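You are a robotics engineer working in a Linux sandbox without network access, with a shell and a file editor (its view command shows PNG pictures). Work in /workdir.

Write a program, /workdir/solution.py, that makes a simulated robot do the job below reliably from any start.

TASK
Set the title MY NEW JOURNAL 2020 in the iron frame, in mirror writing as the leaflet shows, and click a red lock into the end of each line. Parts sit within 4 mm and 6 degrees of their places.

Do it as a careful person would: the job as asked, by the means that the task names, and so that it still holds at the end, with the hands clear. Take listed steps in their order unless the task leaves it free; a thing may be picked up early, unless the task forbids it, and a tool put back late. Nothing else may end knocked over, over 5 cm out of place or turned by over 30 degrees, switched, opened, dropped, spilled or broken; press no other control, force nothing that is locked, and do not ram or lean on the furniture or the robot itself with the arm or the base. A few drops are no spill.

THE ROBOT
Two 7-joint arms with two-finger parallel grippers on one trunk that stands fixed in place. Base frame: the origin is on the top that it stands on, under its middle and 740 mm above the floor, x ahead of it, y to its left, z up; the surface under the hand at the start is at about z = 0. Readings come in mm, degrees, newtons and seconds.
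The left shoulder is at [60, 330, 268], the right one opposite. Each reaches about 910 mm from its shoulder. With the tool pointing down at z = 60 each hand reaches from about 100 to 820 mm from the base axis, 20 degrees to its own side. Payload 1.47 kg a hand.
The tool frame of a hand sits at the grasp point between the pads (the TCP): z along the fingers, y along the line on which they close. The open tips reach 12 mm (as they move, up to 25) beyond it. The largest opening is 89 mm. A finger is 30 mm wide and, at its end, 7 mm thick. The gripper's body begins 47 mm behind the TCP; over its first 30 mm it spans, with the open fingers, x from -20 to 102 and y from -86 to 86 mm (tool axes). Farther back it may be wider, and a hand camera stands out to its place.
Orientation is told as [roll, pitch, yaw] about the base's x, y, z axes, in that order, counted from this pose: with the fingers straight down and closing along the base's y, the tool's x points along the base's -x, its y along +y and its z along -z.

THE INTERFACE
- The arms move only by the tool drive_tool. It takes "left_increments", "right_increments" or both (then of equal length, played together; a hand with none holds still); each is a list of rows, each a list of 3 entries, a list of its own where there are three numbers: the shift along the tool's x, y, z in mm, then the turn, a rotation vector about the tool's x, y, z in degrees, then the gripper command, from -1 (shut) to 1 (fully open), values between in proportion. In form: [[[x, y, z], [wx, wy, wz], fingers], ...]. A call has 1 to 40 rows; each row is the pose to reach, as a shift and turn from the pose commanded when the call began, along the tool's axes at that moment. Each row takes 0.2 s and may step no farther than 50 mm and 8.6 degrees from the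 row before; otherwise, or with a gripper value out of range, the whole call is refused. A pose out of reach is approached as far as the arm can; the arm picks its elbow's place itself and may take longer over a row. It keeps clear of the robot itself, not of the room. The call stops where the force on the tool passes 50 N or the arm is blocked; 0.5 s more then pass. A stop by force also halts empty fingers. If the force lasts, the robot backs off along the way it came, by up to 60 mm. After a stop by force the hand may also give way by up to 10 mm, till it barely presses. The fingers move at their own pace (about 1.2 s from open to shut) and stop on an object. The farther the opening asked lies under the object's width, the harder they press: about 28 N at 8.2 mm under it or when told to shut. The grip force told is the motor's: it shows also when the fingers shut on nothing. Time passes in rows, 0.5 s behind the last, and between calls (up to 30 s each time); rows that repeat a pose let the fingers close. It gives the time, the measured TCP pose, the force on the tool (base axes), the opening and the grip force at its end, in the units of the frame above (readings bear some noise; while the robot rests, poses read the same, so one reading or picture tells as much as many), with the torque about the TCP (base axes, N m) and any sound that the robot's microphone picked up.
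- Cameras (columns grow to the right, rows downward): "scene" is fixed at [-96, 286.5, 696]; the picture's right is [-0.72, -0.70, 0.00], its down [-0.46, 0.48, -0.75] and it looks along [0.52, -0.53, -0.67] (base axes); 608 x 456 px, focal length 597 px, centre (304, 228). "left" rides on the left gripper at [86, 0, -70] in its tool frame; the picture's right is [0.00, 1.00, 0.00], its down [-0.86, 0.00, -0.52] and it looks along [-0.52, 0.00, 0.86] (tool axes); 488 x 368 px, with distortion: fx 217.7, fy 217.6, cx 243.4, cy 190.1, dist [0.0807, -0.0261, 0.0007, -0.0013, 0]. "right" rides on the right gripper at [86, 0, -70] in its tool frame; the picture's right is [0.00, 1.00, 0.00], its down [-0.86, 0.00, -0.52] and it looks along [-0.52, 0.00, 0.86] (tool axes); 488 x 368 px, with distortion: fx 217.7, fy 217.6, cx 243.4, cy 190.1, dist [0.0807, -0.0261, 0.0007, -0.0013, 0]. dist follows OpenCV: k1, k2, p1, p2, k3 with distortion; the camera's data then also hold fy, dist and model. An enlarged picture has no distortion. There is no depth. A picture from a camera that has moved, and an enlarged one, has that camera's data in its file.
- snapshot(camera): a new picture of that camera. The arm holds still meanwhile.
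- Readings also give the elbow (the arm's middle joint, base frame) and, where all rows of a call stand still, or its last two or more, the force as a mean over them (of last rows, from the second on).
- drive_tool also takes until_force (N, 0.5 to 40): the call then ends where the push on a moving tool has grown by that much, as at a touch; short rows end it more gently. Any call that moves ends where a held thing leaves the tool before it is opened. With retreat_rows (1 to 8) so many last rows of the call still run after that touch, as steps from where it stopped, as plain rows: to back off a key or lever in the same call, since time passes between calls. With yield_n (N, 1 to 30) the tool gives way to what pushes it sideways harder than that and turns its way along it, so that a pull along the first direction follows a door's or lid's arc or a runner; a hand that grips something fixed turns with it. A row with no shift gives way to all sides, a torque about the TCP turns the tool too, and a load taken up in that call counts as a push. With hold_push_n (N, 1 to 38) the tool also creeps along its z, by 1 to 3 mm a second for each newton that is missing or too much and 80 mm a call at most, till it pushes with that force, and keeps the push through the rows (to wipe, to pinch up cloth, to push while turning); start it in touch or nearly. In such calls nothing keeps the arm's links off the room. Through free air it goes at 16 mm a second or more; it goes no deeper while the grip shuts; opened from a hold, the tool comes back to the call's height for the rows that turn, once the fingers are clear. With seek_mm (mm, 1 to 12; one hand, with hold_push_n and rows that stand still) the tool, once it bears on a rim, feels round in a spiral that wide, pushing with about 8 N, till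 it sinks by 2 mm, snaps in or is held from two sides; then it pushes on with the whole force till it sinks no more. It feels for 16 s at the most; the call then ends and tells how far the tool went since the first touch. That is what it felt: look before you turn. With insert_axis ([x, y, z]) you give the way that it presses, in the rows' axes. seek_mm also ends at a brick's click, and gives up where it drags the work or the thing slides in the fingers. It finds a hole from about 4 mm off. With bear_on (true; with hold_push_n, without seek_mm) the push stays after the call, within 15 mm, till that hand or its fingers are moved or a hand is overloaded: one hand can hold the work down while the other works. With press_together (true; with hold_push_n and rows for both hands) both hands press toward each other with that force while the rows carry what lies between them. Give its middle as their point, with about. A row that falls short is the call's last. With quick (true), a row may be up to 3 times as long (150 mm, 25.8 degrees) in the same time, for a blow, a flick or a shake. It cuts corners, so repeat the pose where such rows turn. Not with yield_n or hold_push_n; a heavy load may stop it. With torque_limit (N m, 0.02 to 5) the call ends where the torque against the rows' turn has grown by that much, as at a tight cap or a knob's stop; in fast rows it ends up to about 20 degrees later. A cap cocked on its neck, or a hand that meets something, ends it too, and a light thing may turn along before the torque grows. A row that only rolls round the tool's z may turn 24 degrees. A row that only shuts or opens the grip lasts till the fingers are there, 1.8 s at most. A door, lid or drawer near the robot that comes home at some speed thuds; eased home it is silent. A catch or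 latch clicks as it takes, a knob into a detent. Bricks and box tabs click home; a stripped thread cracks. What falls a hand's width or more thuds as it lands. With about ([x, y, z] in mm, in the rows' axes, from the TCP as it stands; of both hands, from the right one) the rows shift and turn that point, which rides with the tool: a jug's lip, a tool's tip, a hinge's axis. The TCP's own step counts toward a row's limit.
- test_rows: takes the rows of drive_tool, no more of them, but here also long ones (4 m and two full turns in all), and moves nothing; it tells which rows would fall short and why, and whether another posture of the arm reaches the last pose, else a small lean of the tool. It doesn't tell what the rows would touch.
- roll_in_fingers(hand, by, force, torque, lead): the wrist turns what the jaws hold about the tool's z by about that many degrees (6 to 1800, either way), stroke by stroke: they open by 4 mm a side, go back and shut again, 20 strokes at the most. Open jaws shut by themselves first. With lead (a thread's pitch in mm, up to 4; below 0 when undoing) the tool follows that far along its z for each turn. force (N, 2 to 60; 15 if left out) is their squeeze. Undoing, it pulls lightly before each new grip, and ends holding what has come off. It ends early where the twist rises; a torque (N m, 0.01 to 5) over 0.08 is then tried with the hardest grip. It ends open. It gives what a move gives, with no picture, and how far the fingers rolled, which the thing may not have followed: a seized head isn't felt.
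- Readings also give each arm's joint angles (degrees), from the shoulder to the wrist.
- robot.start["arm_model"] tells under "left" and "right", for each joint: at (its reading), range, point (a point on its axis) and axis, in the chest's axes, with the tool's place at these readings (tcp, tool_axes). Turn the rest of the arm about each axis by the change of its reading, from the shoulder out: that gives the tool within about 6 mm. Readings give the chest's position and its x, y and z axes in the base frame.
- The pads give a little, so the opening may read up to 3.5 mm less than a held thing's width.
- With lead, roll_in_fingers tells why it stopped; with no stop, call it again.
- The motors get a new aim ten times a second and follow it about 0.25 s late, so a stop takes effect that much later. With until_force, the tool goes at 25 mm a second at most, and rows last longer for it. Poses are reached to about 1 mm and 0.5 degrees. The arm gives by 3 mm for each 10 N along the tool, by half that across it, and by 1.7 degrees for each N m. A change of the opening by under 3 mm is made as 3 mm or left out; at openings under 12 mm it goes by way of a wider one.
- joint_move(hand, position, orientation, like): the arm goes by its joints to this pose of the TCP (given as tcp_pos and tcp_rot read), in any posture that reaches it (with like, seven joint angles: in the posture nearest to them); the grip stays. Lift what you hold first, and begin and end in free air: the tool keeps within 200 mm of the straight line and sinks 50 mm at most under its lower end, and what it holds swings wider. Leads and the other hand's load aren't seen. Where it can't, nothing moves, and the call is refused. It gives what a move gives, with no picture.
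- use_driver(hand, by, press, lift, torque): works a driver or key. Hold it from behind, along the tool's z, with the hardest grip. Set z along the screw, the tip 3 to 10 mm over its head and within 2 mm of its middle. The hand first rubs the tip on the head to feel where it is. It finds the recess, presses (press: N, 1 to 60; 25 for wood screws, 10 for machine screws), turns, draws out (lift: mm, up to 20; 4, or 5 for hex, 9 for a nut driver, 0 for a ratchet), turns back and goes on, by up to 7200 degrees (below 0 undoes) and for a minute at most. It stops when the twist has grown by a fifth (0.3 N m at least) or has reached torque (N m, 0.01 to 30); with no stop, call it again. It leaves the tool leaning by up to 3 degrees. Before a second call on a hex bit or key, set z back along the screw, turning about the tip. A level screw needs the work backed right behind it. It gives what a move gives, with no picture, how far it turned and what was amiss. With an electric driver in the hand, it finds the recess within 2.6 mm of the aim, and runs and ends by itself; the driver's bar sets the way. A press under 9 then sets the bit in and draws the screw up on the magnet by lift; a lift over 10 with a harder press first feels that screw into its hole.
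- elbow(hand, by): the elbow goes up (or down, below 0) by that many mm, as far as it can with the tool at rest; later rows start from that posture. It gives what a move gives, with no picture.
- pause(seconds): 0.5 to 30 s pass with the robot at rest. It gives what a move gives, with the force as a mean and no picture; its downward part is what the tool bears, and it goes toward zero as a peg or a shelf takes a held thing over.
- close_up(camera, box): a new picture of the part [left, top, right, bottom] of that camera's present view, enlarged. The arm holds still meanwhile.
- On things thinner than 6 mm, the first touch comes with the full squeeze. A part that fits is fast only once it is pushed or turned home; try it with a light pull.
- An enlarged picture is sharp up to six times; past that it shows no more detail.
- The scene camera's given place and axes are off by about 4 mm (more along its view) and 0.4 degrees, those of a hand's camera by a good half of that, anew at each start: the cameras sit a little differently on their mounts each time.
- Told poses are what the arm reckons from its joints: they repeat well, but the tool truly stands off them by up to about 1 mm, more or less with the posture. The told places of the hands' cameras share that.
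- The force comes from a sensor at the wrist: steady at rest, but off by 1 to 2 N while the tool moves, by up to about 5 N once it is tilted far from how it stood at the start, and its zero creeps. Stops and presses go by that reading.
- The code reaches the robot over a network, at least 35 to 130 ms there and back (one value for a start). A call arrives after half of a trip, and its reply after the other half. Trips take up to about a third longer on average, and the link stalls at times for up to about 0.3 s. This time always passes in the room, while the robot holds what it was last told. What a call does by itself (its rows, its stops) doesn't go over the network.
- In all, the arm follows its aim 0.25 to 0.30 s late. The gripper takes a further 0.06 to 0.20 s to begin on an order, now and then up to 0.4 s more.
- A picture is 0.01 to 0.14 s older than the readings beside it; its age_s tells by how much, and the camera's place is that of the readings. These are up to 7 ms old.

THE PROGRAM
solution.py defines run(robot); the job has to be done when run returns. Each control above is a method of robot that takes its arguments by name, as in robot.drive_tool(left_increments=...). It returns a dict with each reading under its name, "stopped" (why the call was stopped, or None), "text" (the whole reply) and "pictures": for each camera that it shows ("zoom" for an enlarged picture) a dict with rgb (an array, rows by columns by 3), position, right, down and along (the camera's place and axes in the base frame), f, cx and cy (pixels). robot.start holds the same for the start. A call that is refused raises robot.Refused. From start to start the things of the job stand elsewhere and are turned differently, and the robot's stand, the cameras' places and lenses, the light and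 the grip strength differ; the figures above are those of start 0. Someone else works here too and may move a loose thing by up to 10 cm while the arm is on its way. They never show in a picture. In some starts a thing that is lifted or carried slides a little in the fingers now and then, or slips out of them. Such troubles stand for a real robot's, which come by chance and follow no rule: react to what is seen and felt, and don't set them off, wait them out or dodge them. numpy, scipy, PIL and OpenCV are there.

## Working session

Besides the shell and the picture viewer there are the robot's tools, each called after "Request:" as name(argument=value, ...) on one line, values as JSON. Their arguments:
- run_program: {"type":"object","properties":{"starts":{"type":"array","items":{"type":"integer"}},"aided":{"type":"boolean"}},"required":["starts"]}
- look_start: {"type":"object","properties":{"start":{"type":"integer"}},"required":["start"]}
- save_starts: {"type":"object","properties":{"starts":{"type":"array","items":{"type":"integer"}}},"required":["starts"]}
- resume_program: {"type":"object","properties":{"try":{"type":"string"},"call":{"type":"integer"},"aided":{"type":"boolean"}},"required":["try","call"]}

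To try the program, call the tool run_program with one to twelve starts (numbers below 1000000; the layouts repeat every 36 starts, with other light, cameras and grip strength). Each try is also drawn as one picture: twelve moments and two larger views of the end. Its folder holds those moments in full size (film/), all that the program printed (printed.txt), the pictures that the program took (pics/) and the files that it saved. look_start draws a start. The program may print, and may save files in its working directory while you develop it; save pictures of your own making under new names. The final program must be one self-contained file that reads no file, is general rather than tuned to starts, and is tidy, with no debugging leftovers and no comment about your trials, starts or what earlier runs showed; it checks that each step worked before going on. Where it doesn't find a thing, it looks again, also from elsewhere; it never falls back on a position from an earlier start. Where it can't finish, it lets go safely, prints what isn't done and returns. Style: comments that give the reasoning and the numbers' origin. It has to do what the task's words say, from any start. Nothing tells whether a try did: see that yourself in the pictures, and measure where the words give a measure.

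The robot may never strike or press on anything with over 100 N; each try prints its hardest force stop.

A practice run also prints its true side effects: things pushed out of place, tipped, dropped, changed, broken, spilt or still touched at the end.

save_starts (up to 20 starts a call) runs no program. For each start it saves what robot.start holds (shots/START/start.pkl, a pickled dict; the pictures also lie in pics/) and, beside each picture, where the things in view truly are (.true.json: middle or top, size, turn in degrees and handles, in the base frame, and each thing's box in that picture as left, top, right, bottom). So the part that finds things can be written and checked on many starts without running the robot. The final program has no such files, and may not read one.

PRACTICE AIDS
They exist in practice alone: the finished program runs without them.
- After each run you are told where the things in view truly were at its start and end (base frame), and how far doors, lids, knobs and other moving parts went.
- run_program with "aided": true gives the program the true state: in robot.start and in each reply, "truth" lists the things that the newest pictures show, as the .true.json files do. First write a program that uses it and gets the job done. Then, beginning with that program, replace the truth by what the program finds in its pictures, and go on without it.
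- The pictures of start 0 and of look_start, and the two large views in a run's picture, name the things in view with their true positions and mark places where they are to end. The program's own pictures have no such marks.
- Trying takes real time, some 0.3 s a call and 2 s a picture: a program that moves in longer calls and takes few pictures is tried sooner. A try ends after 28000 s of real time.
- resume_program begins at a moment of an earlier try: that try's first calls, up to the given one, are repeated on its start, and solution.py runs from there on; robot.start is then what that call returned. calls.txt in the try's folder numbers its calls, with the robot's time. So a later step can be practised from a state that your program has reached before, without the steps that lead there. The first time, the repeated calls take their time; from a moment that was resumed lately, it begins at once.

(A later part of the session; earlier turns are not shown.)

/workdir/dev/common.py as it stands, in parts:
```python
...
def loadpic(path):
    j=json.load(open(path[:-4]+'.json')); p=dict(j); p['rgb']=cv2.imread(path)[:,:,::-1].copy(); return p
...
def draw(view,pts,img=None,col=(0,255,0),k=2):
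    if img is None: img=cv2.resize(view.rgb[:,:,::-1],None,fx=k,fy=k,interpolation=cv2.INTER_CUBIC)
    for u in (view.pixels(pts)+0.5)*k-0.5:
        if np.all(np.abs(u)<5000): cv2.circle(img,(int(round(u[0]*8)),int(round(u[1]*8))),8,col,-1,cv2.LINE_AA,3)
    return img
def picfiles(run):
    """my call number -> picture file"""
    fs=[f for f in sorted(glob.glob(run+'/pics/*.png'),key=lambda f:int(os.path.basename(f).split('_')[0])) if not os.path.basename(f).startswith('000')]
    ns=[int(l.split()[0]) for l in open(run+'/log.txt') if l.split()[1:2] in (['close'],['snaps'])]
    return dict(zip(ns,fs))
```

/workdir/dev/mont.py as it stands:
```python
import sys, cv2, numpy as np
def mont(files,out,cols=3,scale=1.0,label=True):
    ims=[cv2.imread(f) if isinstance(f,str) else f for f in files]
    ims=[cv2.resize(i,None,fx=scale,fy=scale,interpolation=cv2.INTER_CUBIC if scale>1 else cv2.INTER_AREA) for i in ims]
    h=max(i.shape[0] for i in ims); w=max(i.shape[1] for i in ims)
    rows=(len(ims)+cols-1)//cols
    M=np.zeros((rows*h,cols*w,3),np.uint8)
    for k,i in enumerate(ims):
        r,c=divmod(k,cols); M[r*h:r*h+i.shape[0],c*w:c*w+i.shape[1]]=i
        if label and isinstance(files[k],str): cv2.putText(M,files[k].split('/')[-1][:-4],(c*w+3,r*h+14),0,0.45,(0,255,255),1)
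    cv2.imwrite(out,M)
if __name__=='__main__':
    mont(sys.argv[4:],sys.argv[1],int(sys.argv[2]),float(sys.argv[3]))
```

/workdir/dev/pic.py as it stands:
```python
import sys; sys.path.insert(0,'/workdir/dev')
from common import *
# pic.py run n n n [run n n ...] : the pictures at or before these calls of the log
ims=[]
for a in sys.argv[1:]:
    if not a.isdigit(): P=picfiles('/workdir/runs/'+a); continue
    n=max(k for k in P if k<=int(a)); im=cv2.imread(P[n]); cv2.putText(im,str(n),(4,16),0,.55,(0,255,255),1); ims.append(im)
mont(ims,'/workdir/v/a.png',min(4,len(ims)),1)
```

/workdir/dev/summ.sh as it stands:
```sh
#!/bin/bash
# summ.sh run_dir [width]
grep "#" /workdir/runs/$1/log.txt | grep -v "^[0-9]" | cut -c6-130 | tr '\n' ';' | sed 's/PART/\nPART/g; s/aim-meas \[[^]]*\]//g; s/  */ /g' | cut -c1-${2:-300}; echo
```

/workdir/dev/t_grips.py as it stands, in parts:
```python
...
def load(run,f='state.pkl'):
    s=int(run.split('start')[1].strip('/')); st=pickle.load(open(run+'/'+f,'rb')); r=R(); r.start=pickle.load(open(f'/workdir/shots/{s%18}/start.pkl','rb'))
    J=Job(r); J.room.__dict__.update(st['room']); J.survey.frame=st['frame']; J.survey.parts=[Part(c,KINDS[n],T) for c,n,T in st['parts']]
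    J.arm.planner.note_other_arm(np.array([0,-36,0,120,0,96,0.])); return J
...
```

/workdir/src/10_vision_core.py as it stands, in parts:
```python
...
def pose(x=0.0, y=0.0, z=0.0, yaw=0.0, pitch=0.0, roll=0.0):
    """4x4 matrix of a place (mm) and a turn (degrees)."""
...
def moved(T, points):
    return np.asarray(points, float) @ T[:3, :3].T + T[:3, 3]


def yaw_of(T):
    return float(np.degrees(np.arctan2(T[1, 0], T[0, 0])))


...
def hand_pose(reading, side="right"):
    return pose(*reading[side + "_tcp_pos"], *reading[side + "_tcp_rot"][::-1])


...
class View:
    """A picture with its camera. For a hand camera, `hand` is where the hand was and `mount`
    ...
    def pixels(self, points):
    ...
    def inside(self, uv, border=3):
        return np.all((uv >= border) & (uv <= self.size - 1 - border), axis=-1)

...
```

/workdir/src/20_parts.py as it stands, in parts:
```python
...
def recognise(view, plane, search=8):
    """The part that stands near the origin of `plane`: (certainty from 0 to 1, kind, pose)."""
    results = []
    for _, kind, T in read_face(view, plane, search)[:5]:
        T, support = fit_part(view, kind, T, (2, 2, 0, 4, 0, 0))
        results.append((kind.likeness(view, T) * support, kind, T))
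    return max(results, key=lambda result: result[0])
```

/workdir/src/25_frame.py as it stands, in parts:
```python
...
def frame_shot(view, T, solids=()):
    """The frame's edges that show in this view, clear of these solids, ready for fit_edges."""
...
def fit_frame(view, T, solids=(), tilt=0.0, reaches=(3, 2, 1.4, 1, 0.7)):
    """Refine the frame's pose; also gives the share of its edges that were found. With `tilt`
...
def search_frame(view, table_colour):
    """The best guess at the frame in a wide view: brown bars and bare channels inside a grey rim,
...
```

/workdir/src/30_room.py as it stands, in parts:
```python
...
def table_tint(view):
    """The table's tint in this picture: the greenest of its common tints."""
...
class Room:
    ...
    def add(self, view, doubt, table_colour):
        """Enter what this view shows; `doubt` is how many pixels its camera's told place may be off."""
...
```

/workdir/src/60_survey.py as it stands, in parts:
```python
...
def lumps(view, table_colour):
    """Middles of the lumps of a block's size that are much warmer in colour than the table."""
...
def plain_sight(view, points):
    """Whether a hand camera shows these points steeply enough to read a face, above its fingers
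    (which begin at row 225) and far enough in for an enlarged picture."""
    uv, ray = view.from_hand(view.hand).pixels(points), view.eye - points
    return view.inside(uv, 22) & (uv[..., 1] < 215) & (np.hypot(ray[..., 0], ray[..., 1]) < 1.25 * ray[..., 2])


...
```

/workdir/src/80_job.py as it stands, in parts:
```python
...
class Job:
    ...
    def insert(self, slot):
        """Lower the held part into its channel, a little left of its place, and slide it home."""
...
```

View /workdir/v/a.png

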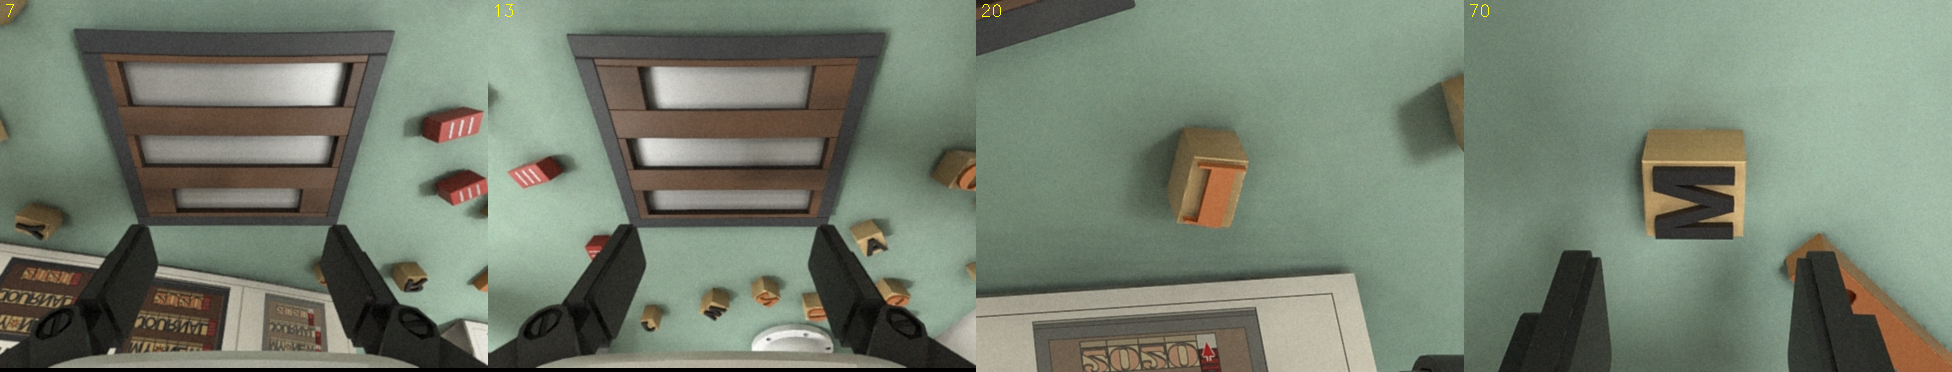

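```bash
cd /workdir; python3 - <<'E'
import json,glob,collections
names=collections.defaultdict(set)
for s in range(18):
    y=None
    for f in glob.glob(f'shots/{s}/pics/*.true.json'):
        for t in json.load(open(f))['things']:
            if 'frame' in t['name']: y=(t['centre'][:2],t['yaw'])
            elif 'block' not in t['name']: names[t['name']].add(tuple(t['size']))
            if 'block' in t['name'] and t['tilt']: print('tilt',s,t)
    print(s,y,end=' | ')
print(dict(names))
import cv2,sys; sys.path.insert(0,'dev')
from mont import mont
mont([cv2.imread(glob.glob(f'shots/{s}/pics/*scene.png')[0]) for s in (1,2,3,5,6,7,8,10,11,12,14,15)],'v/a.png',4,0.8)
E
```

```text
0 ([370.0, -136.0], -89.0) | 1 ([367.0, -226.0], -82.0) | 2 ([325.0, -120.0], -90.0) | 3 ([375.0, -170.0], -90.0) | 4 ([375.0, -370.0], -90.0) | 5 ([375.0, -470.0], -90.0) | 6 ([362.0, -152.0], 105.0) | 7 ([344.0, -130.0], -89.0) | 8 ([351.0, -147.0], -92.0) | 9 ([341.0, -129.0], -90.0) | 10 ([375.0, -270.0], -90.0) | 11 ([375.0, -170.0], -90.0) | 12 ([416.0, -360.0], -87.0) | 13 ([347.0, -108.0], -97.0) | 14 ([325.0, -120.0], -90.0) | 15 ([319.0, -318.0], -90.0) | 16 ([382.0, -263.0], -93.0) | 17 ([367.0, -411.0], -92.0) | {'red line lock': {(16.0, 26.0, 19.0)}}
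```

View /workdir/v/a.png

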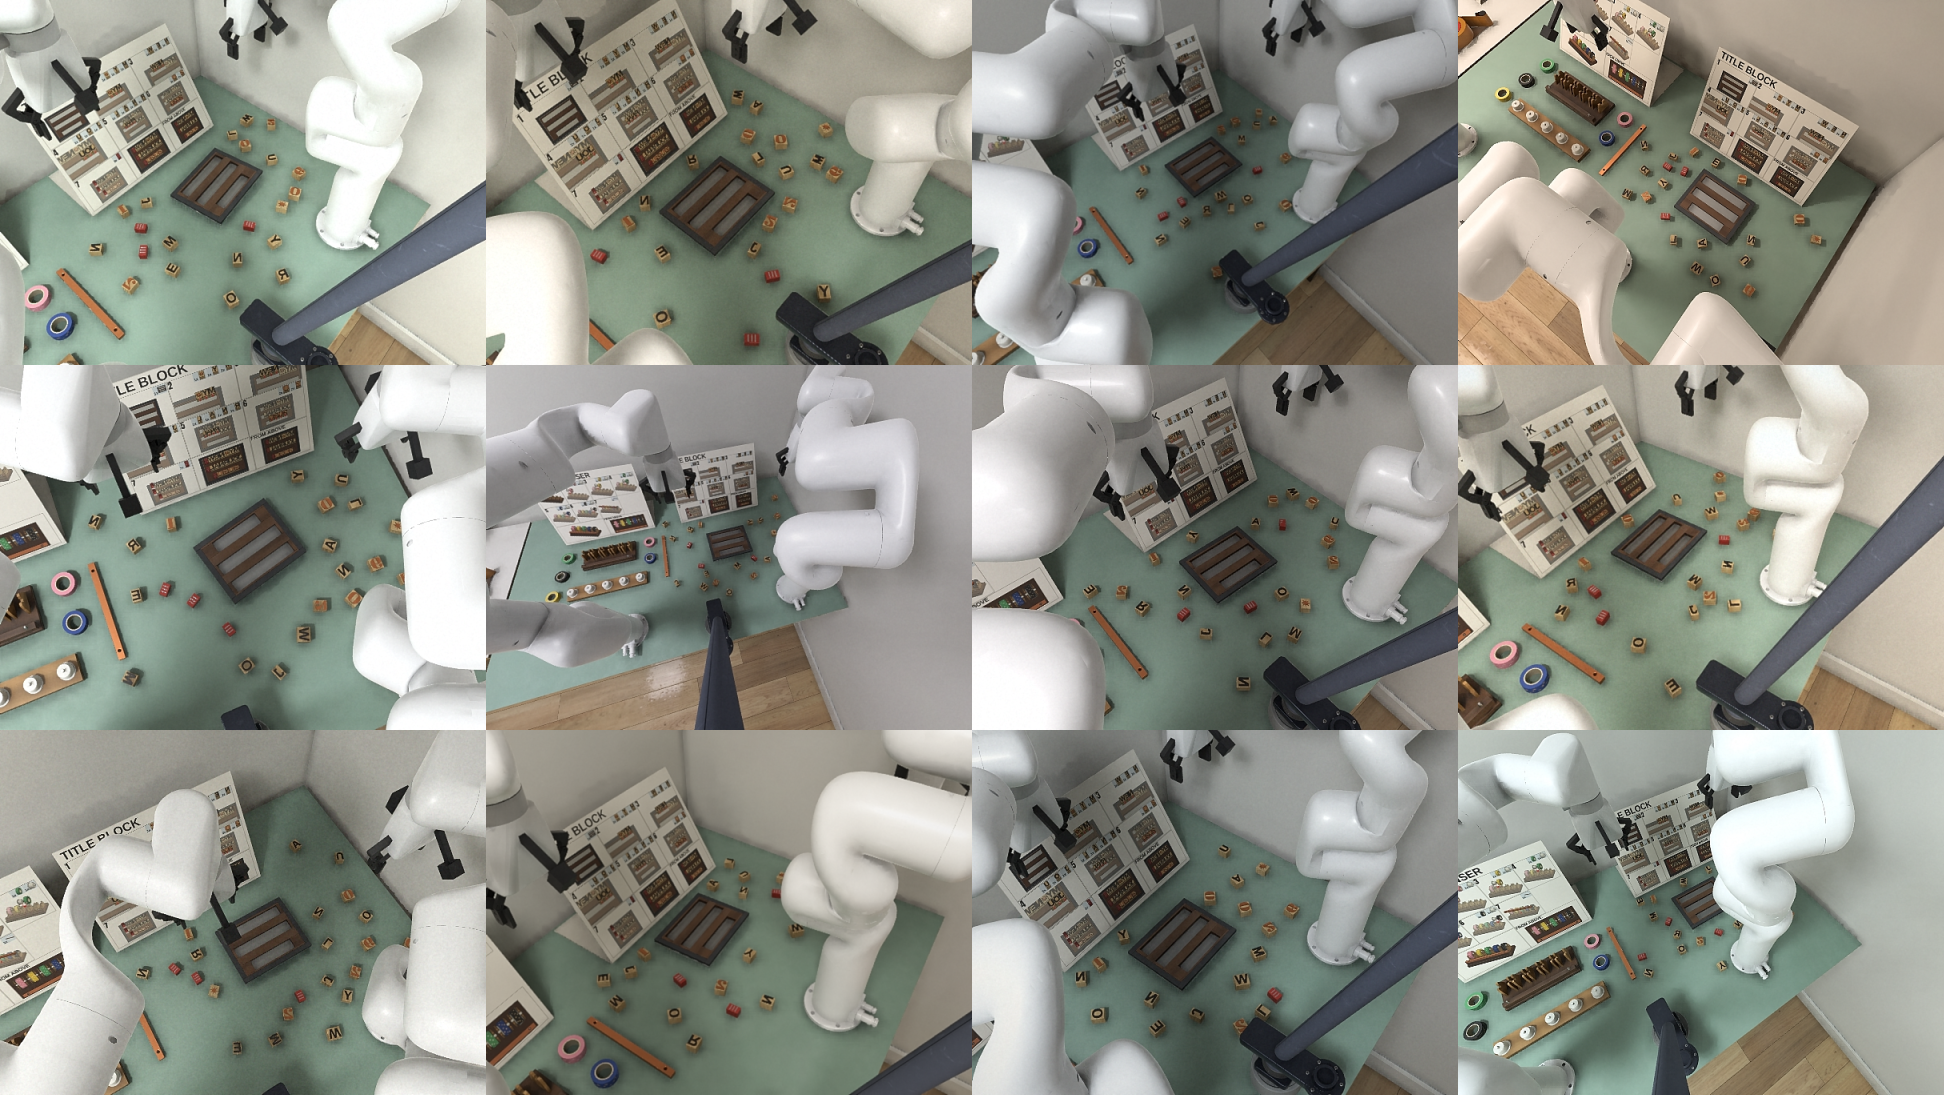

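```bash
cd /workdir; grep -B13 -A22 "fingers closed to 0" runs/016_start1/log.txt | cut -c1-130 | sed 's/ q\[.*//'; echo; dev/summ.sh 016_start3 250 | tail -5
```

```text
477 drive t744 [322.9,-250.7,81.3] [-0.1,0.2,-81.7] F[0.4,0.8,0.6] w32.1 by[0.1,-0.1,-36.0]
478 pause t745 [323.0,-250.6,81.1] [-0.1,0.2,-81.7] F[0.4,0.7,0.6] w32.1
479 close
   # seated 0.89 0.85 [-0.3  0.5  0.4]
   # PART 2
480 drive t747 [322.9,-250.8,82.0] [-0.1,0.2,-81.7] F[0.2,0.7,0.7] w38.7 by[-0.0,0.0,-0.0]
481 joint t749 [321.3,97.3,80.5] [-0.1,-0.1,7.3] F[0.7,0.8,0.7] w38.7
482 test_ every row is in reach
483 pause t750 [322.0,96.7,80.1] [-0.1,-0.1,7.4] F[0.7,0.6,0.8] w38.7
484 close
485 drive t751 [321.8,96.8,68.3] [-0.2,-0.1,7.4] F[0.2,0.8,0.9] w38.7 by[0.1,0.2,12.0]
486 drive t755 [321.7,96.7,36.6] [-0.1,-0.1,7.4] F[0.4,0.8,0.8] w38.7 by[-0.0,-0.0,32.0]
487 drive t756 [321.6,96.7,36.5] [-0.2,-0.1,7.4] F[0.4,0.7,0.7] w0.0 by[-0.0,-0.0,-0.0]
   # TROUBLE 2 the fingers closed to 0 mm, not on it
488 drive t758 [321.6,96.6,36.4] [-0.2,-0.1,7.4] F[0.4,0.8,0.7] w8.1 by[-0.0,-0.0,-0.0]
489 drive t759 [321.6,96.1,70.3] [-0.1,-0.1,7.4] F[0.4,0.9,0.4] w8.1 by[-0.0,-0.0,-33.5]
490 drive t761 [321.7,96.3,70.1] [-0.1,-0.1,7.4] F[0.4,0.8,0.4] w38.7 by[-0.0,-0.0,-0.0]
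491 joint t762 [321.8,96.7,80.5] [-0.1,-0.1,7.4] F[0.5,0.9,0.6] w38.7
492 test_ every row is in reach
493 pause t763 [321.8,96.7,80.2] [-0.2,-0.1,7.4] F[0.6,0.8,0.5] w38.7
494 close
   # TROUBLE 2 it is no longer where it was seen
495 drive t764 [321.8,96.7,80.2] [-0.2,-0.1,7.4] F[0.4,1.0,0.5] w46.8 by[-0.0,0.0,-0.0]
496 joint t766 [279.8,51.2,310.3] [0.1,0.1,14.7] F[0.2,0.7,0.6] w46.8
497 pause t767 [279.8,51.1,309.5] [0.0,0.2,14.7] F[0.4,0.5,0.8] w46.8
498 snaps
499 close
500 drive t769 [279.6,51.1,310.6] [0.0,0.2,15.2] F[0.5,0.6,0.8] w38.7 by[0.0,0.0,-0.0]
501 joint t771 [314.9,32.5,80.2] [-0.2,0.1,6.0] F[0.4,0.8,0.9] w38.7
502 test_ every row is in reach
503 pause t772 [314.8,32.6,80.4] [-0.2,0.0,6.1] F[0.5,0.6,0.8] w38.7
504 close
505 drive t773 [314.4,32.6,68.1] [-0.2,0.1,5.6] F[0.6,0.8,0.8] w38.7 by[0.4,0.5,12.0]
506 drive t777 [314.5,32.9,36.6] [-0.2,0.0,5.6] F[0.4,1.0,0.9] w38.7 by[-0.0,0.0,32.0]
507 drive t779 [314.4,32.9,36.5] [-0.2,0.1,5.6] F[0.4,0.9,1.0] w26.1 by[-0.0,0.0,-0.0]
508 drive t780 [314.5,32.8,80.7] [-0.2,0.0,5.6] F[0.3,0.7,0.7] w26.1 by[-0.0,0.0,-44.0]

PART O;held 0.68 [ 2.1 -0.4 -1.1];frame 0.95 [ 0.08 -0.27 0.01];seen [ 1.7 1.07 -1.41] -0.05 -1.3 ;down 0 0 7.2;slid 1.81;seated 0.87 0.87 [ 0.3 -0.4 0.6];
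PART U;TROUBLE U it is no longer where it was seen;held 0.71 [ 1. -0.5 -2.7];frame 0.97 [ 0.34 -0.48 -0.11];seen [ 0.03 0.84 -2.67] -0.46 0.8 ;down 0 0 7.1;slid 1.43;seated 0.86 0.9 [ 0.1 -0.5 0.8];
PART R;held 0.74 [ 2.9 -0.3 -1.1];frame 0.98 [ 0.26 -0.37 -0.03];seen [ 1.42 1.37 -1.36] -0.17 0.8 ;down 0 0 5.0;slid -0.68;seated 0.87 0.79 [-2.7 -0.5 0.8];
PART N;TROUBLE N it is nowhere to be seen;TROUBLE N it is nowhere to be seen;TROUBLE N it is nowhere to be seen;TROUBLE N it is nowhere to be seen;TROUBLE N it is nowhere to be seen;TROUBLE N it is nowhere to be seen;TROUBLE N it is nowhere to be see
```

```bash
cd /workdir; dev/summ.sh 016_start2 330 | tail -4; grep -B24 -A3 "did not click" runs/016_start2/log.txt | cut -c1-130 | sed 's/ q\[.*//' | head -30
```

```text
PART #;held 0.85 [ 4.5 0.4 -5.3];frame 0.97 [ 1.5 -0.34 -1.89];seen [ 2.71 0.65 -3.35] -0.41 -2.8 ;slid 3.0;down 0 0 5.7;seated 0.9 0.85 [ 0.4 -1. -0.1];pressed [-6.1 -5.5 23.6] 1;
PART #;held 0.84 [-3.2 -0.6 -3.6];frame 0.97 [-0.26 -1.6 -3.1 ];seen [-3.37 0.49 0.2 ] -0.08 2.4 ;slid -0.47;down 0 0 14.0;down 0 0.6 14.5;down 0 -0.6 8.8;seated 0.49 0.02 [-1.9 -0.1 -0.2];pressed [-7.7 -6.4 42.3] 0;TROUBLE # the lock did not click;
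PART #;held 0.84 [ 5.6 0.4 -5.2];frame 0.65 [-0.69 -0.16 -0.8 ];seen [ 5.83 -0.17 -4.58] -0.0 -3.2 ;slid 3.0;down 0 0 12.0;seated 0.48 0.28 [ 1.9 -1.3 0.8];pressed [-6.9 -4.9 43.2] 0;TROUBLE # the lock did not click;

   # down 0 0.6 14.5
711 drive t1002 [325.7,-43.5,52.7] [0.2,0.0,89.7] F[-0.4,1.7,-0.5] w26.0 by[-0.0,1.2,-0.8]
712 drive t1005 [325.4,-43.4,45.8] [0.2,0.1,89.7] F[-0.3,1.3,0.6] w26.0 by[-0.0,-0.1,10.3]
   # down 0 -0.6 8.8
713 drive t1007 [324.9,-43.9,46.5] [0.2,0.1,89.7] F[-0.4,-0.2,0.2] w32.0 by[-0.0,-0.0,-0.0]
714 drive t1008 [325.3,-43.7,81.8] [0.1,0.1,89.7] F[-0.9,-0.1,0.1] w32.0 by[-0.0,0.2,-36.0]
715 pause t1009 [325.3,-43.7,82.0] [0.2,0.1,89.7] F[-0.6,-0.2,0.1] w32.0
716 close
   # seated 0.49 0.02 [-1.9 -0.1 -0.2]
717 drive t1010 [325.3,-43.7,81.9] [0.2,0.1,89.7] F[-0.8,-0.3,0.2] w0.0 by[-0.0,0.0,-0.0]
718 drive t1012 [326.0,-38.2,59.4] [0.2,0.1,89.7] F[-0.7,-0.1,0.3] w0.0 by[-5.5,-0.8,23.2]
719 drive t1014 [326.0,-38.4,56.8] [0.2,0.1,89.7] F[-0.7,0.0,0.2] w0.0 by[-0.0,0.0,10.0]
720 pause t1015 [326.0,-38.4,56.9] [0.2,0.1,89.7] F[-0.7,0.0,0.2] w0.0
721 drive t1016 [326.3,-38.3,56.4] [0.2,0.2,89.7] F[-1.8,-1.0,4.4] w0.0 by[-0.0,0.0,2.5]
722 drive t1017 [326.3,-38.2,56.3] [0.2,0.4,89.7] F[-3.7,-3.1,10.5] w0.0 by[0.1,0.1,2.5]
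723 drive t1018 [326.3,-38.2,56.3] [0.1,0.4,89.7] F[-4.5,-4.1,16.6] w0.0 by[0.3,0.3,2.5]
724 drive t1020 [326.3,-38.2,56.1] [0.1,0.5,89.7] F[-6.1,-5.6,21.6] w0.0 by[0.4,0.4,2.5]
725 drive t1021 [326.3,-38.2,56.1] [0.0,0.5,89.7] F[-6.1,-6.0,25.3] w0.0 by[0.6,0.5,2.5]
726 drive t1022 [326.2,-38.1,56.0] [-0.1,0.6,89.7] F[-6.9,-7.1,31.4] w0.0 by[0.6,0.5,2.5]
727 drive t1023 [326.2,-38.2,56.0] [-0.1,0.5,89.7] F[-8.2,-5.7,35.0] w0.0 by[0.7,0.6,2.5]
728 drive t1025 [326.2,-38.2,56.0] [-0.3,0.5,89.6] F[-9.0,-6.7,41.0] w0.0 by[0.6,0.7,2.5]
729 drive t1026 [326.2,-38.2,56.0] [-0.5,0.4,89.6] F[-8.4,-6.4,42.5] w0.0 by[0.7,0.8,0.7]
   # pressed [-7.7 -6.4 42.3] 0
730 drive t1027 [326.5,-39.1,86.6] [0.0,0.1,89.7] F[-0.5,0.1,-0.3] w0.0 by[-4.0,-4.0,-50.5]
   # TROUBLE # the lock did not click
   # PART #
731 drive t1030 [326.7,-38.9,86.6] [0.0,0.1,89.6] F[-0.7,-0.2,0.0] w28.8 by[-0.0,0.0,-0.0]
732 joint t1032 [100.0,66.1,79.5] [0.1,-24.2,-141.1] F[-0.3,-0.1,0.1] w28.8
--
761 drive t1076 [279.0,-59.7,61.3] [-0.2,2.9,-90.4] F[-0.6,0.0,0.0] w26.0 by[-9.4,-0.0,-0.5]
```

```bash
cd /workdir; ls runs/016_start2/film | tail -5; python3 dev/pic.py 016_start2 702 716 760 783 016_start1 484 494 499 504; grep -h "^   #" runs/016_start[0-5]/log.txt | awk '/PART #/{f=1} /PART [^#]/{f=0} f' | cut -c6-90 | tr '\n' ';' | sed 's/PART/\nPART/g; s/aim-meas \[[^]]*\]//g; s/  */ /g'
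```

```text
07_533s.png
08_659s.png
09_777s.png
10_961s.png
11_1104s.png

PART #;held 0.78 [-1.3 0.1 -0.9];frame 0.91 [0.01 0.15 0.21];seen [-1.97 -0.36 -0.98] 0.04 2.6 ;slid -1.57;down 0 0 8.5;seated 0.75 0.8 [-1.9 -0. 0.8];pressed [-8.6 -5.1 31.8] 1;
PART #;held 0.82 [ 2.1 -0.2 -2.1];frame 0.94 [-0.44 -0.15 -0.01];seen [ 2.04 0.04 -2.1 ] -0.03 -1.9 ;slid 3.0;down 0 0 7.4;seated 0.82 0.84 [-0.3 -0.1 1.4];pressed [-5.3 -4.4 20. ] 1;
PART #;held 0.85 [ 1.9 -0.2 -1.9];frame 0.96 [-0.21 -0.52 0.18];seen [ 2.06 -0.92 -2.21] 0.35 -2.3 ;slid 3.0;down 0 0 7.1;seated 0.84 0.85 [ 0.2 -0.1 1.4];pressed [-6.5 -5.2 25.8] 1;mount [-2.08 1.83 -0.29 0.03 -0.11 -0.03] frame [ 366.4 -226.9] -81.66 lacking [];
PART #;held 0.86 [ 3.2 0.3 -2. ];frame 0.99 [-0.44 0.26 -0.12];seen [ 4.24 -0.67 -1.78] 0.15 -2.8 ;slid 3.0;down 0 0 7.0;seated 0.83 0.84 [-0.6 -0.1 1.2];pressed [-7.9 -4.4 25.6] 1;
PART #;held 0.84 [-1.3 -0.3 -1.4];frame 0.95 [-0.09 -0.16 -0.15];seen [-1.38 -1.26 -0.8 ] 0.16 -1.6 ;slid -0.4;down 0 0 14.2;down 0 0.6 14.9;down 0 -0.6 8.5;seated 0.67 0.82 [-0.5 -0.5 0.8];pressed [-9.2 -5. 37.2] 1;
PART #;held 0.75 [-1.4 -0.4 -2.4];frame 0.92 [-0.02 -0.04 0.01];seen [-1.54 -1.09 -2.36] 0.24 -0.9 ;slid -2.95;down 0 0 12.7;seated 0.69 0.79 [-1.4 0.1 0.8];pressed [-7.1 -5.4 28.7] 1;mount [ 3.69 1.65 -1.34 0.25 -0.47 0.02] frame [ 325.4 -118.6] -90.55 lacking ['Y';
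PART #;held 0.85 [ 4.5 0.4 -5.3];frame 0.97 [ 1.5 -0.34 -1.89];seen [ 2.71 0.65 -3.35] -0.41 -2.8 ;slid 3.0;down 0 0 5.7;seated 0.9 0.85 [ 0.4 -1. -0.1];pressed [-6.1 -5.5 23.6] 1;
PART #;held 0.84 [-3.2 -0.6 -3.6];frame 0.97 [-0.26 -1.6 -3.1 ];seen [-3.37 0.49 0.2 ] -0.08 2.4 ;slid -0.47;down 0 0 14.0;down 0 0.6 14.5;down 0 -0.6 8.8;seated 0.49 0.02 [-1.9 -0.1 -0.2];pressed [-7.7 -6.4 42.3] 0;TROUBLE # the lock did not click;
PART #;held 0.84 [ 5.6 0.4 -5.2];frame 0.65 [-0.69 -0.16 -0.8 ];seen [ 5.83 -0.17 -4.58] -0.0 -3.2 ;slid 3.0;down 0 0 12.0;seated 0.48 0.28 [ 1.9 -1.3 0.8];pressed [-6.9 -4.9 43.2] 0;TROUBLE # the lock did not click;mount [-0.3 -0.12 0.85 0. 0.04 0.06] frame [ 376.6 -169.4] -90.44 lacking ['N';
PART #;held 0.75 [-2.2 0.4 -1.8];frame 0.88 [0.42 0.37 0.31];seen [-3.75 -1.06 -2.09] 0.01 -0.9 ;slid -1.15;down 0 0 7.5;seated 0.71 0.81 [-1.4 0.6 0.5];pressed [-10.1 3.1 35.3] 1;
PART #;held 0.85 [ 2.1 -0.4 -1.6];frame 0.99 [-0.09 0. -0.03];seen [ 1.7 -1.03 -1.65] 0.02 -1.8 ;slid 3.0;down 0 0 7.4;seated 0.83 0.83 [-0.1 0.1 1.4];pressed [-8.6 4.5 27. ] 1;
PART #;held 0.83 [ 2.2 -0.4 -1.7];frame 0.96 [-0.18 -0.24 0.02];seen [ 2.01 -1.05 -2.17] 0.01 -2.4 ;slid 3.0;down 0 0 7.1;seated 0.88 0.83 [-0.1 0.4 1.2];pressed [-8.8 2.9 28.7] 1;
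```

View /workdir/v/a.png

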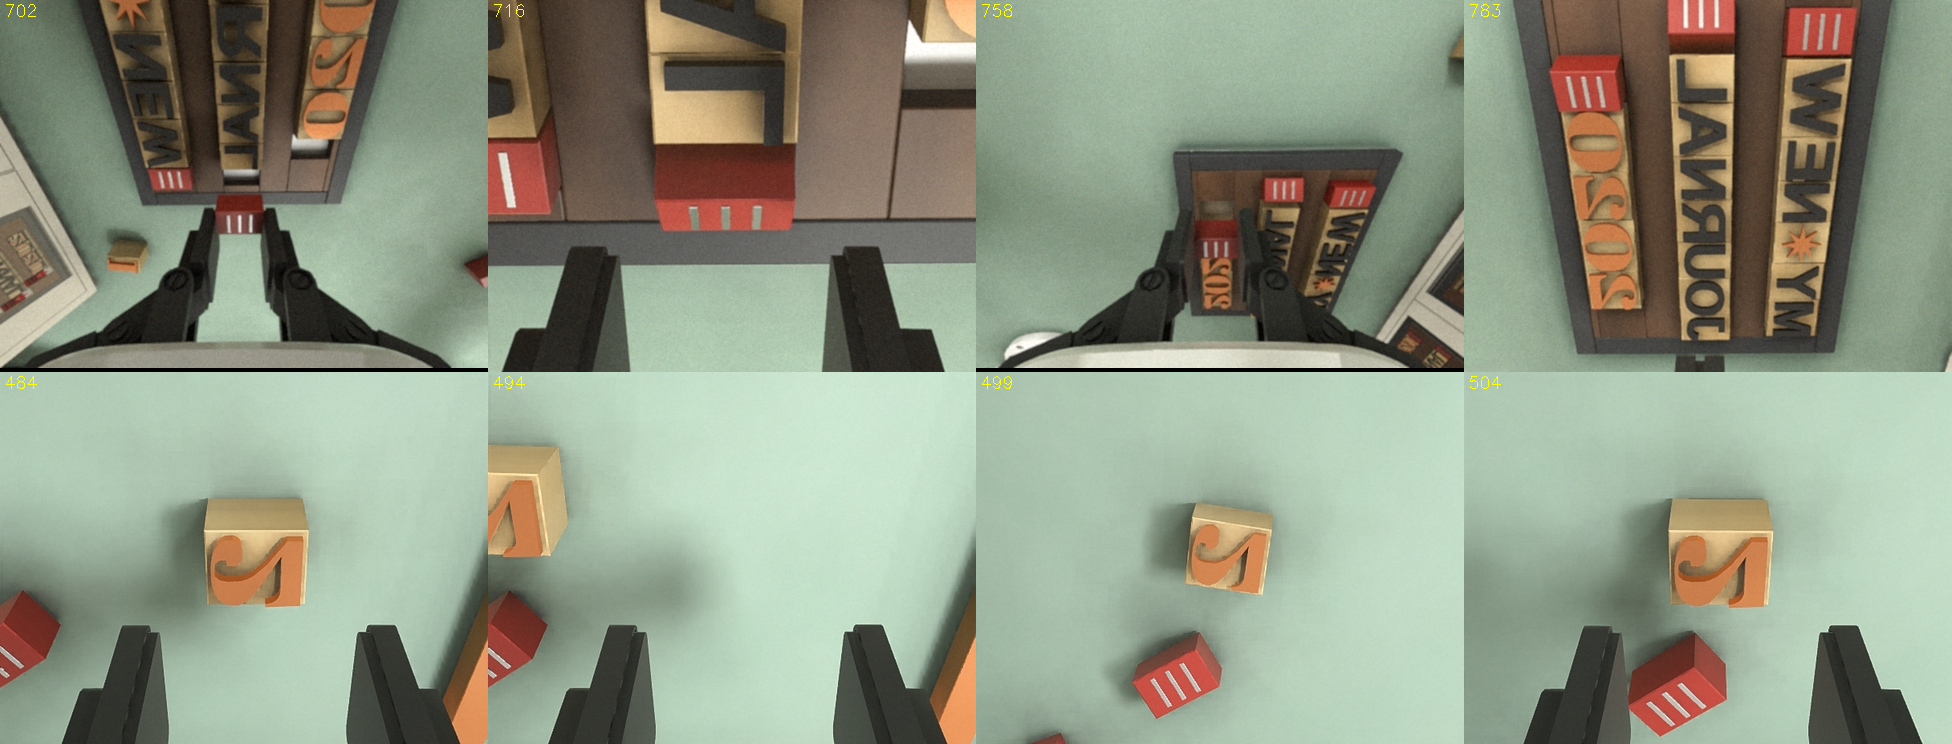

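```bash
cd /workdir; cat > dev/t_cal.py <<'E'
import sys; sys.path.insert(0,'/workdir/dev')
from t_grips import *
np.set_printoptions(precision=2)
for s in (0,2,7,11):
    st=pickle.load(open(f'/workdir/shots/{s}/start.pkl','rb')); v=View(st['pictures']['right']); print(s,(np.linalg.inv(hand_pose(st))@v.told)[:3].ravel(),v.focal)
for run in sys.argv[1:]:
    run='/workdir/runs/'+run; J=load(run); S=J.survey; P=picfiles(run); ims=[]
    for n in sorted(P)[:5]:
        v=View(loadpic(P[n])); S.table_colour=table_tint(v); sc,T0=search_frame(v,S.table_colour)
        T,sup=fit_frame(v,fit_frame(v,T0,reaches=(5,4,3))[0],tilt=0.5)
        print(n,'hand',v.hand[:3,3],'score %.2f sup %.2f'%(sc,sup),T[:3,3],'%.2f'%yaw_of(T),T[2,:2]*57.3)
        ims.append(draw(v,moved(T,frame_shot(v,T)[1]),k=1))
    mont(ims[:4],'/workdir/v/a.png',4,1)
E
python3 dev/t_cal.py 016_start2; head -22 runs/016_start2/log.txt | cut -c1-150
```

```text
0 [ -0.     0.86   0.52 -86.2    1.     0.     0.     0.4   -0.     0.52  -0.86  70.  ] [217.7 217.6]
2 [  0.     0.86   0.52 -86.5    1.    -0.     0.     0.     0.     0.52  -0.86  70.1 ] [217.7 217.6]
7 [ -0.     0.86   0.52 -85.6    1.     0.    -0.    -0.8   -0.     0.52  -0.86  70.3 ] [217.7 217.6]
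11 [  0.     0.86   0.52 -85.1    1.    -0.     0.    -0.85   0.     0.52  -0.86  70.4 ] [217.7 217.6]
4 hand [434.46 -98.26 230.06] score 0.81 sup 0.95 [ 322.91 -120.34   -4.06] -90.08 [0.01 0.13]
7 hand [ 343.56 -120.74  109.94] score 0.75 sup 0.73 [ 324.75 -120.21   -2.43] -90.19 [ 0.21 -0.85]
11 hand [ 203.87 -142.14  230.32] score 0.82 sup 0.90 [ 326.37 -118.69   -2.64] -90.22 [0.16 0.02]
15 hand [ 304.38 -118.46  109.44] score 0.73 sup 0.64 [ 326.65 -115.07   -0.63] -89.84 [-0.01  0.73]
19 hand [ 319.61 -111.32  309.99] score 0.81 sup 0.81 [ 323.43 -116.4    -5.07] -90.01 [ 0.27 -0.4 ]
1 joint t4 [339.2,330.0,399.6] [0.1,0.1,-179.7] F[0.2,-0.1,-0.1] w88.8 q[0,-36,0,120,0,96,0] dq[0,0,0,0,0,0,0]
2 joint t10 [435.2,-97.7,230.0] [0.1,0.1,-90.1] F[0.0,-0.2,-0.2] w88.8 q[32,-5,0,123,0,63,-58] dq[-7,0,7,0,1,0,-1]
3 pause t11 [435.1,-97.9,230.0] [0.1,0.1,-90.1] F[0.0,-0.1,0.0] w88.8
4 snaps
5 joint t14 [343.9,-120.9,110.0] [-0.3,0.0,-0.1] F[-0.2,0.2,-0.1] w88.8 q[36,-11,0,150,0,41,-143] dq[3,0,-3,0,-1,0,1]
6 pause t15 [344.0,-120.7,109.9] [-0.3,0.0,-0.2] F[-0.2,0.1,0.1] w88.8
7 snaps
8 joint t19 [519.0,-184.4,202.3] [8.9,13.5,-126.9] F[-0.2,0.1,-0.2] w88.8 q[3,-7,14,134,4,36,-37] dq[3,0,-3,0,-1,0,0]
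9 joint t23 [204.3,-142.3,229.8] [0.0,-0.3,89.6] F[-0.1,0.2,0.0] w88.8 q[6,-62,34,154,30,84,111] dq[0,0,0,0,0,0,0]
10 pause t24 [204.5,-142.3,229.9] [0.1,-0.3,89.7] F[0.0,0.2,-0.1] w88.8
11 snaps
12 joint t26 [247.4,-65.2,138.8] [-8.6,-3.7,142.7] F[0.0,0.2,0.3] w88.8 q[10,-37,45,159,41,48,60] dq[0,0,0,0,0,0,0]
13 joint t28 [305.7,-118.7,109.4] [-0.1,0.1,179.9] F[0.0,-0.1,0.0] w88.8 q[41,-17,0,156,0,41,41] dq[0,0,0,0,0,0,0]
14 pause t29 [305.5,-118.6,109.6] [-0.1,0.1,179.8] F[-0.2,0.1,0.0] w88.8
15 snaps
16 joint t31 [263.8,-101.1,160.3] [8.4,-6.6,164.2] F[0.1,-0.1,0.2] w88.8 q[16,-21,30,145,13,65,52] dq[0,0,0,0,0,0,0]
17 joint t33 [320.6,-111.5,309.9] [-0.1,0.1,174.9] F[-0.1,0.1,-0.1] w88.8 q[14,-29,20,129,10,79,35] dq[1,0,-1,0,0,0,0]
18 pause t34 [320.4,-111.4,309.8] [0.1,0.0,174.9] F[-0.1,0.2,0.0] w88.8
19 snaps
20 close
21 close
22 close
```

View /workdir/v/a.png

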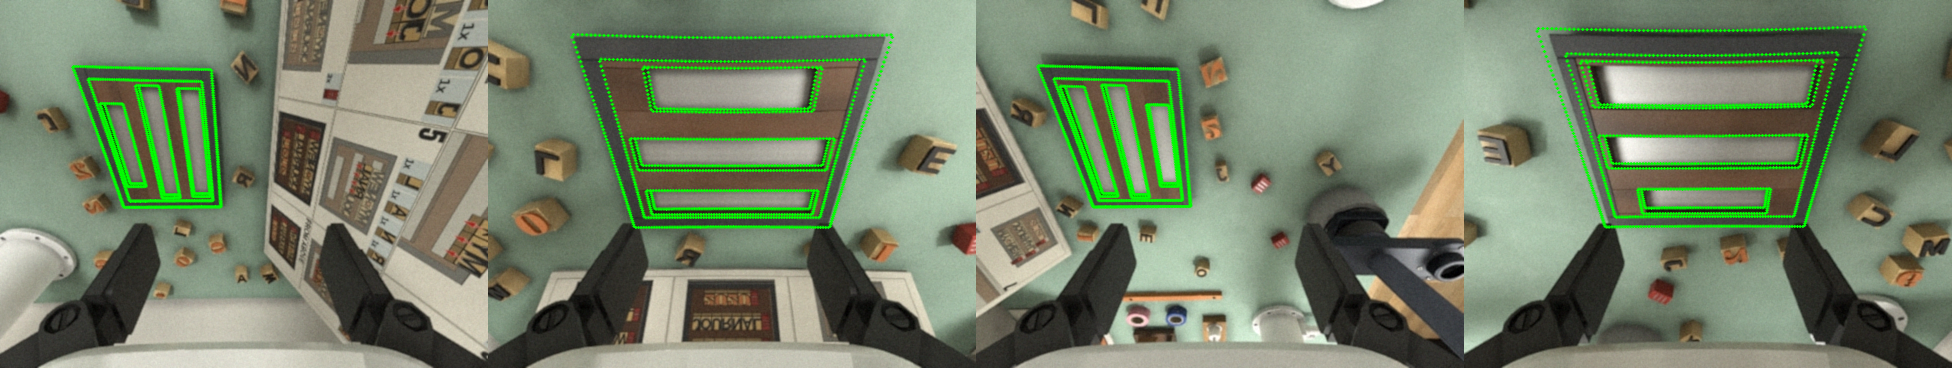

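```bash
cd /workdir; cat > dev/t_where.py <<'E'
import sys; sys.path.insert(0,'/workdir/dev')
from t_grips import *
np.set_printoptions(precision=1)
run='/workdir/runs/'+sys.argv[1]; place=np.array([float(sys.argv[2]),float(sys.argv[3]),12]); P=picfiles(run); st=pickle.load(open(run+'/end.pkl','rb')); ims=[]
print([(round(c,2),n,T[:2,3].round()) for c,n,T in st['parts'] if np.linalg.norm(T[:2,3]-place[:2])<60])
for n in sorted(P):
    if n>int(sys.argv[4]): break
    v=View(loadpic(P[n]),st['mount']); uv=v.pixels(place)
    if v.inside(uv,5) and (place-v.eye)@v.camera[:3,2]>20:
        L=lumps(v,st['tint']); d=np.linalg.norm(L-place[:2],axis=1).min() if len(L) else -1
        t=''
        if v.dist is None and len(ims)<8:
            c,k,T=recognise(v,pose(*place[:2])); t='%s %.2f'%(k.name,c); im=v.rgb[:,:,::-1].copy(); cv2.circle(im,tuple(int(x) for x in uv),50,(0,0,255),1); cv2.putText(im,str(n),(4,16),0,.55,(0,255,255),1); ims.append(im)
        print(n,'zoom' if v.dist is None else 'wide','lump %.0f'%d,bool(plain_sight(v,place)),t,end=' | ')
if ims: mont(ims,'/workdir/v/a.png',min(4,len(ims)),1)
E
python3 dev/t_where.py 016_start3 248 79 420
```

```text
[(0.12, '*', array([252.,  70.]))]
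10 wide lump 9 False  | 13 wide lump 11 False  | 16 wide lump 10 True  | 27 zoom lump 10 True N 0.53 | 32 zoom lump 91 False N 0.32 | 36 wide lump 12 True  | 39 zoom lump 12 True N 0.45 | 42 zoom lump 12 False N 0.48 | 43 zoom lump 12 False N 0.47 | 50 wide lump 10 False  | 61 wide lump 76 True  | 76 wide lump 76 True  | 77 zoom lump 91 False N 0.00 | 153 wide lump 82 False  | 176 wide lump 84 False  | 220 wide lump 8 False  | 313 wide lump 136 False  | 363 wide lump 10 False  | 372 wide lump 76 True  | 378 wide lump 12 True  | 379 zoom lump 12 True N 0.45 | 380 zoom lump 12 False L 0.09 | 386 wide lump 76 True  | 408 wide lump 76 True  | 415 wide lump 74 True  | 
```

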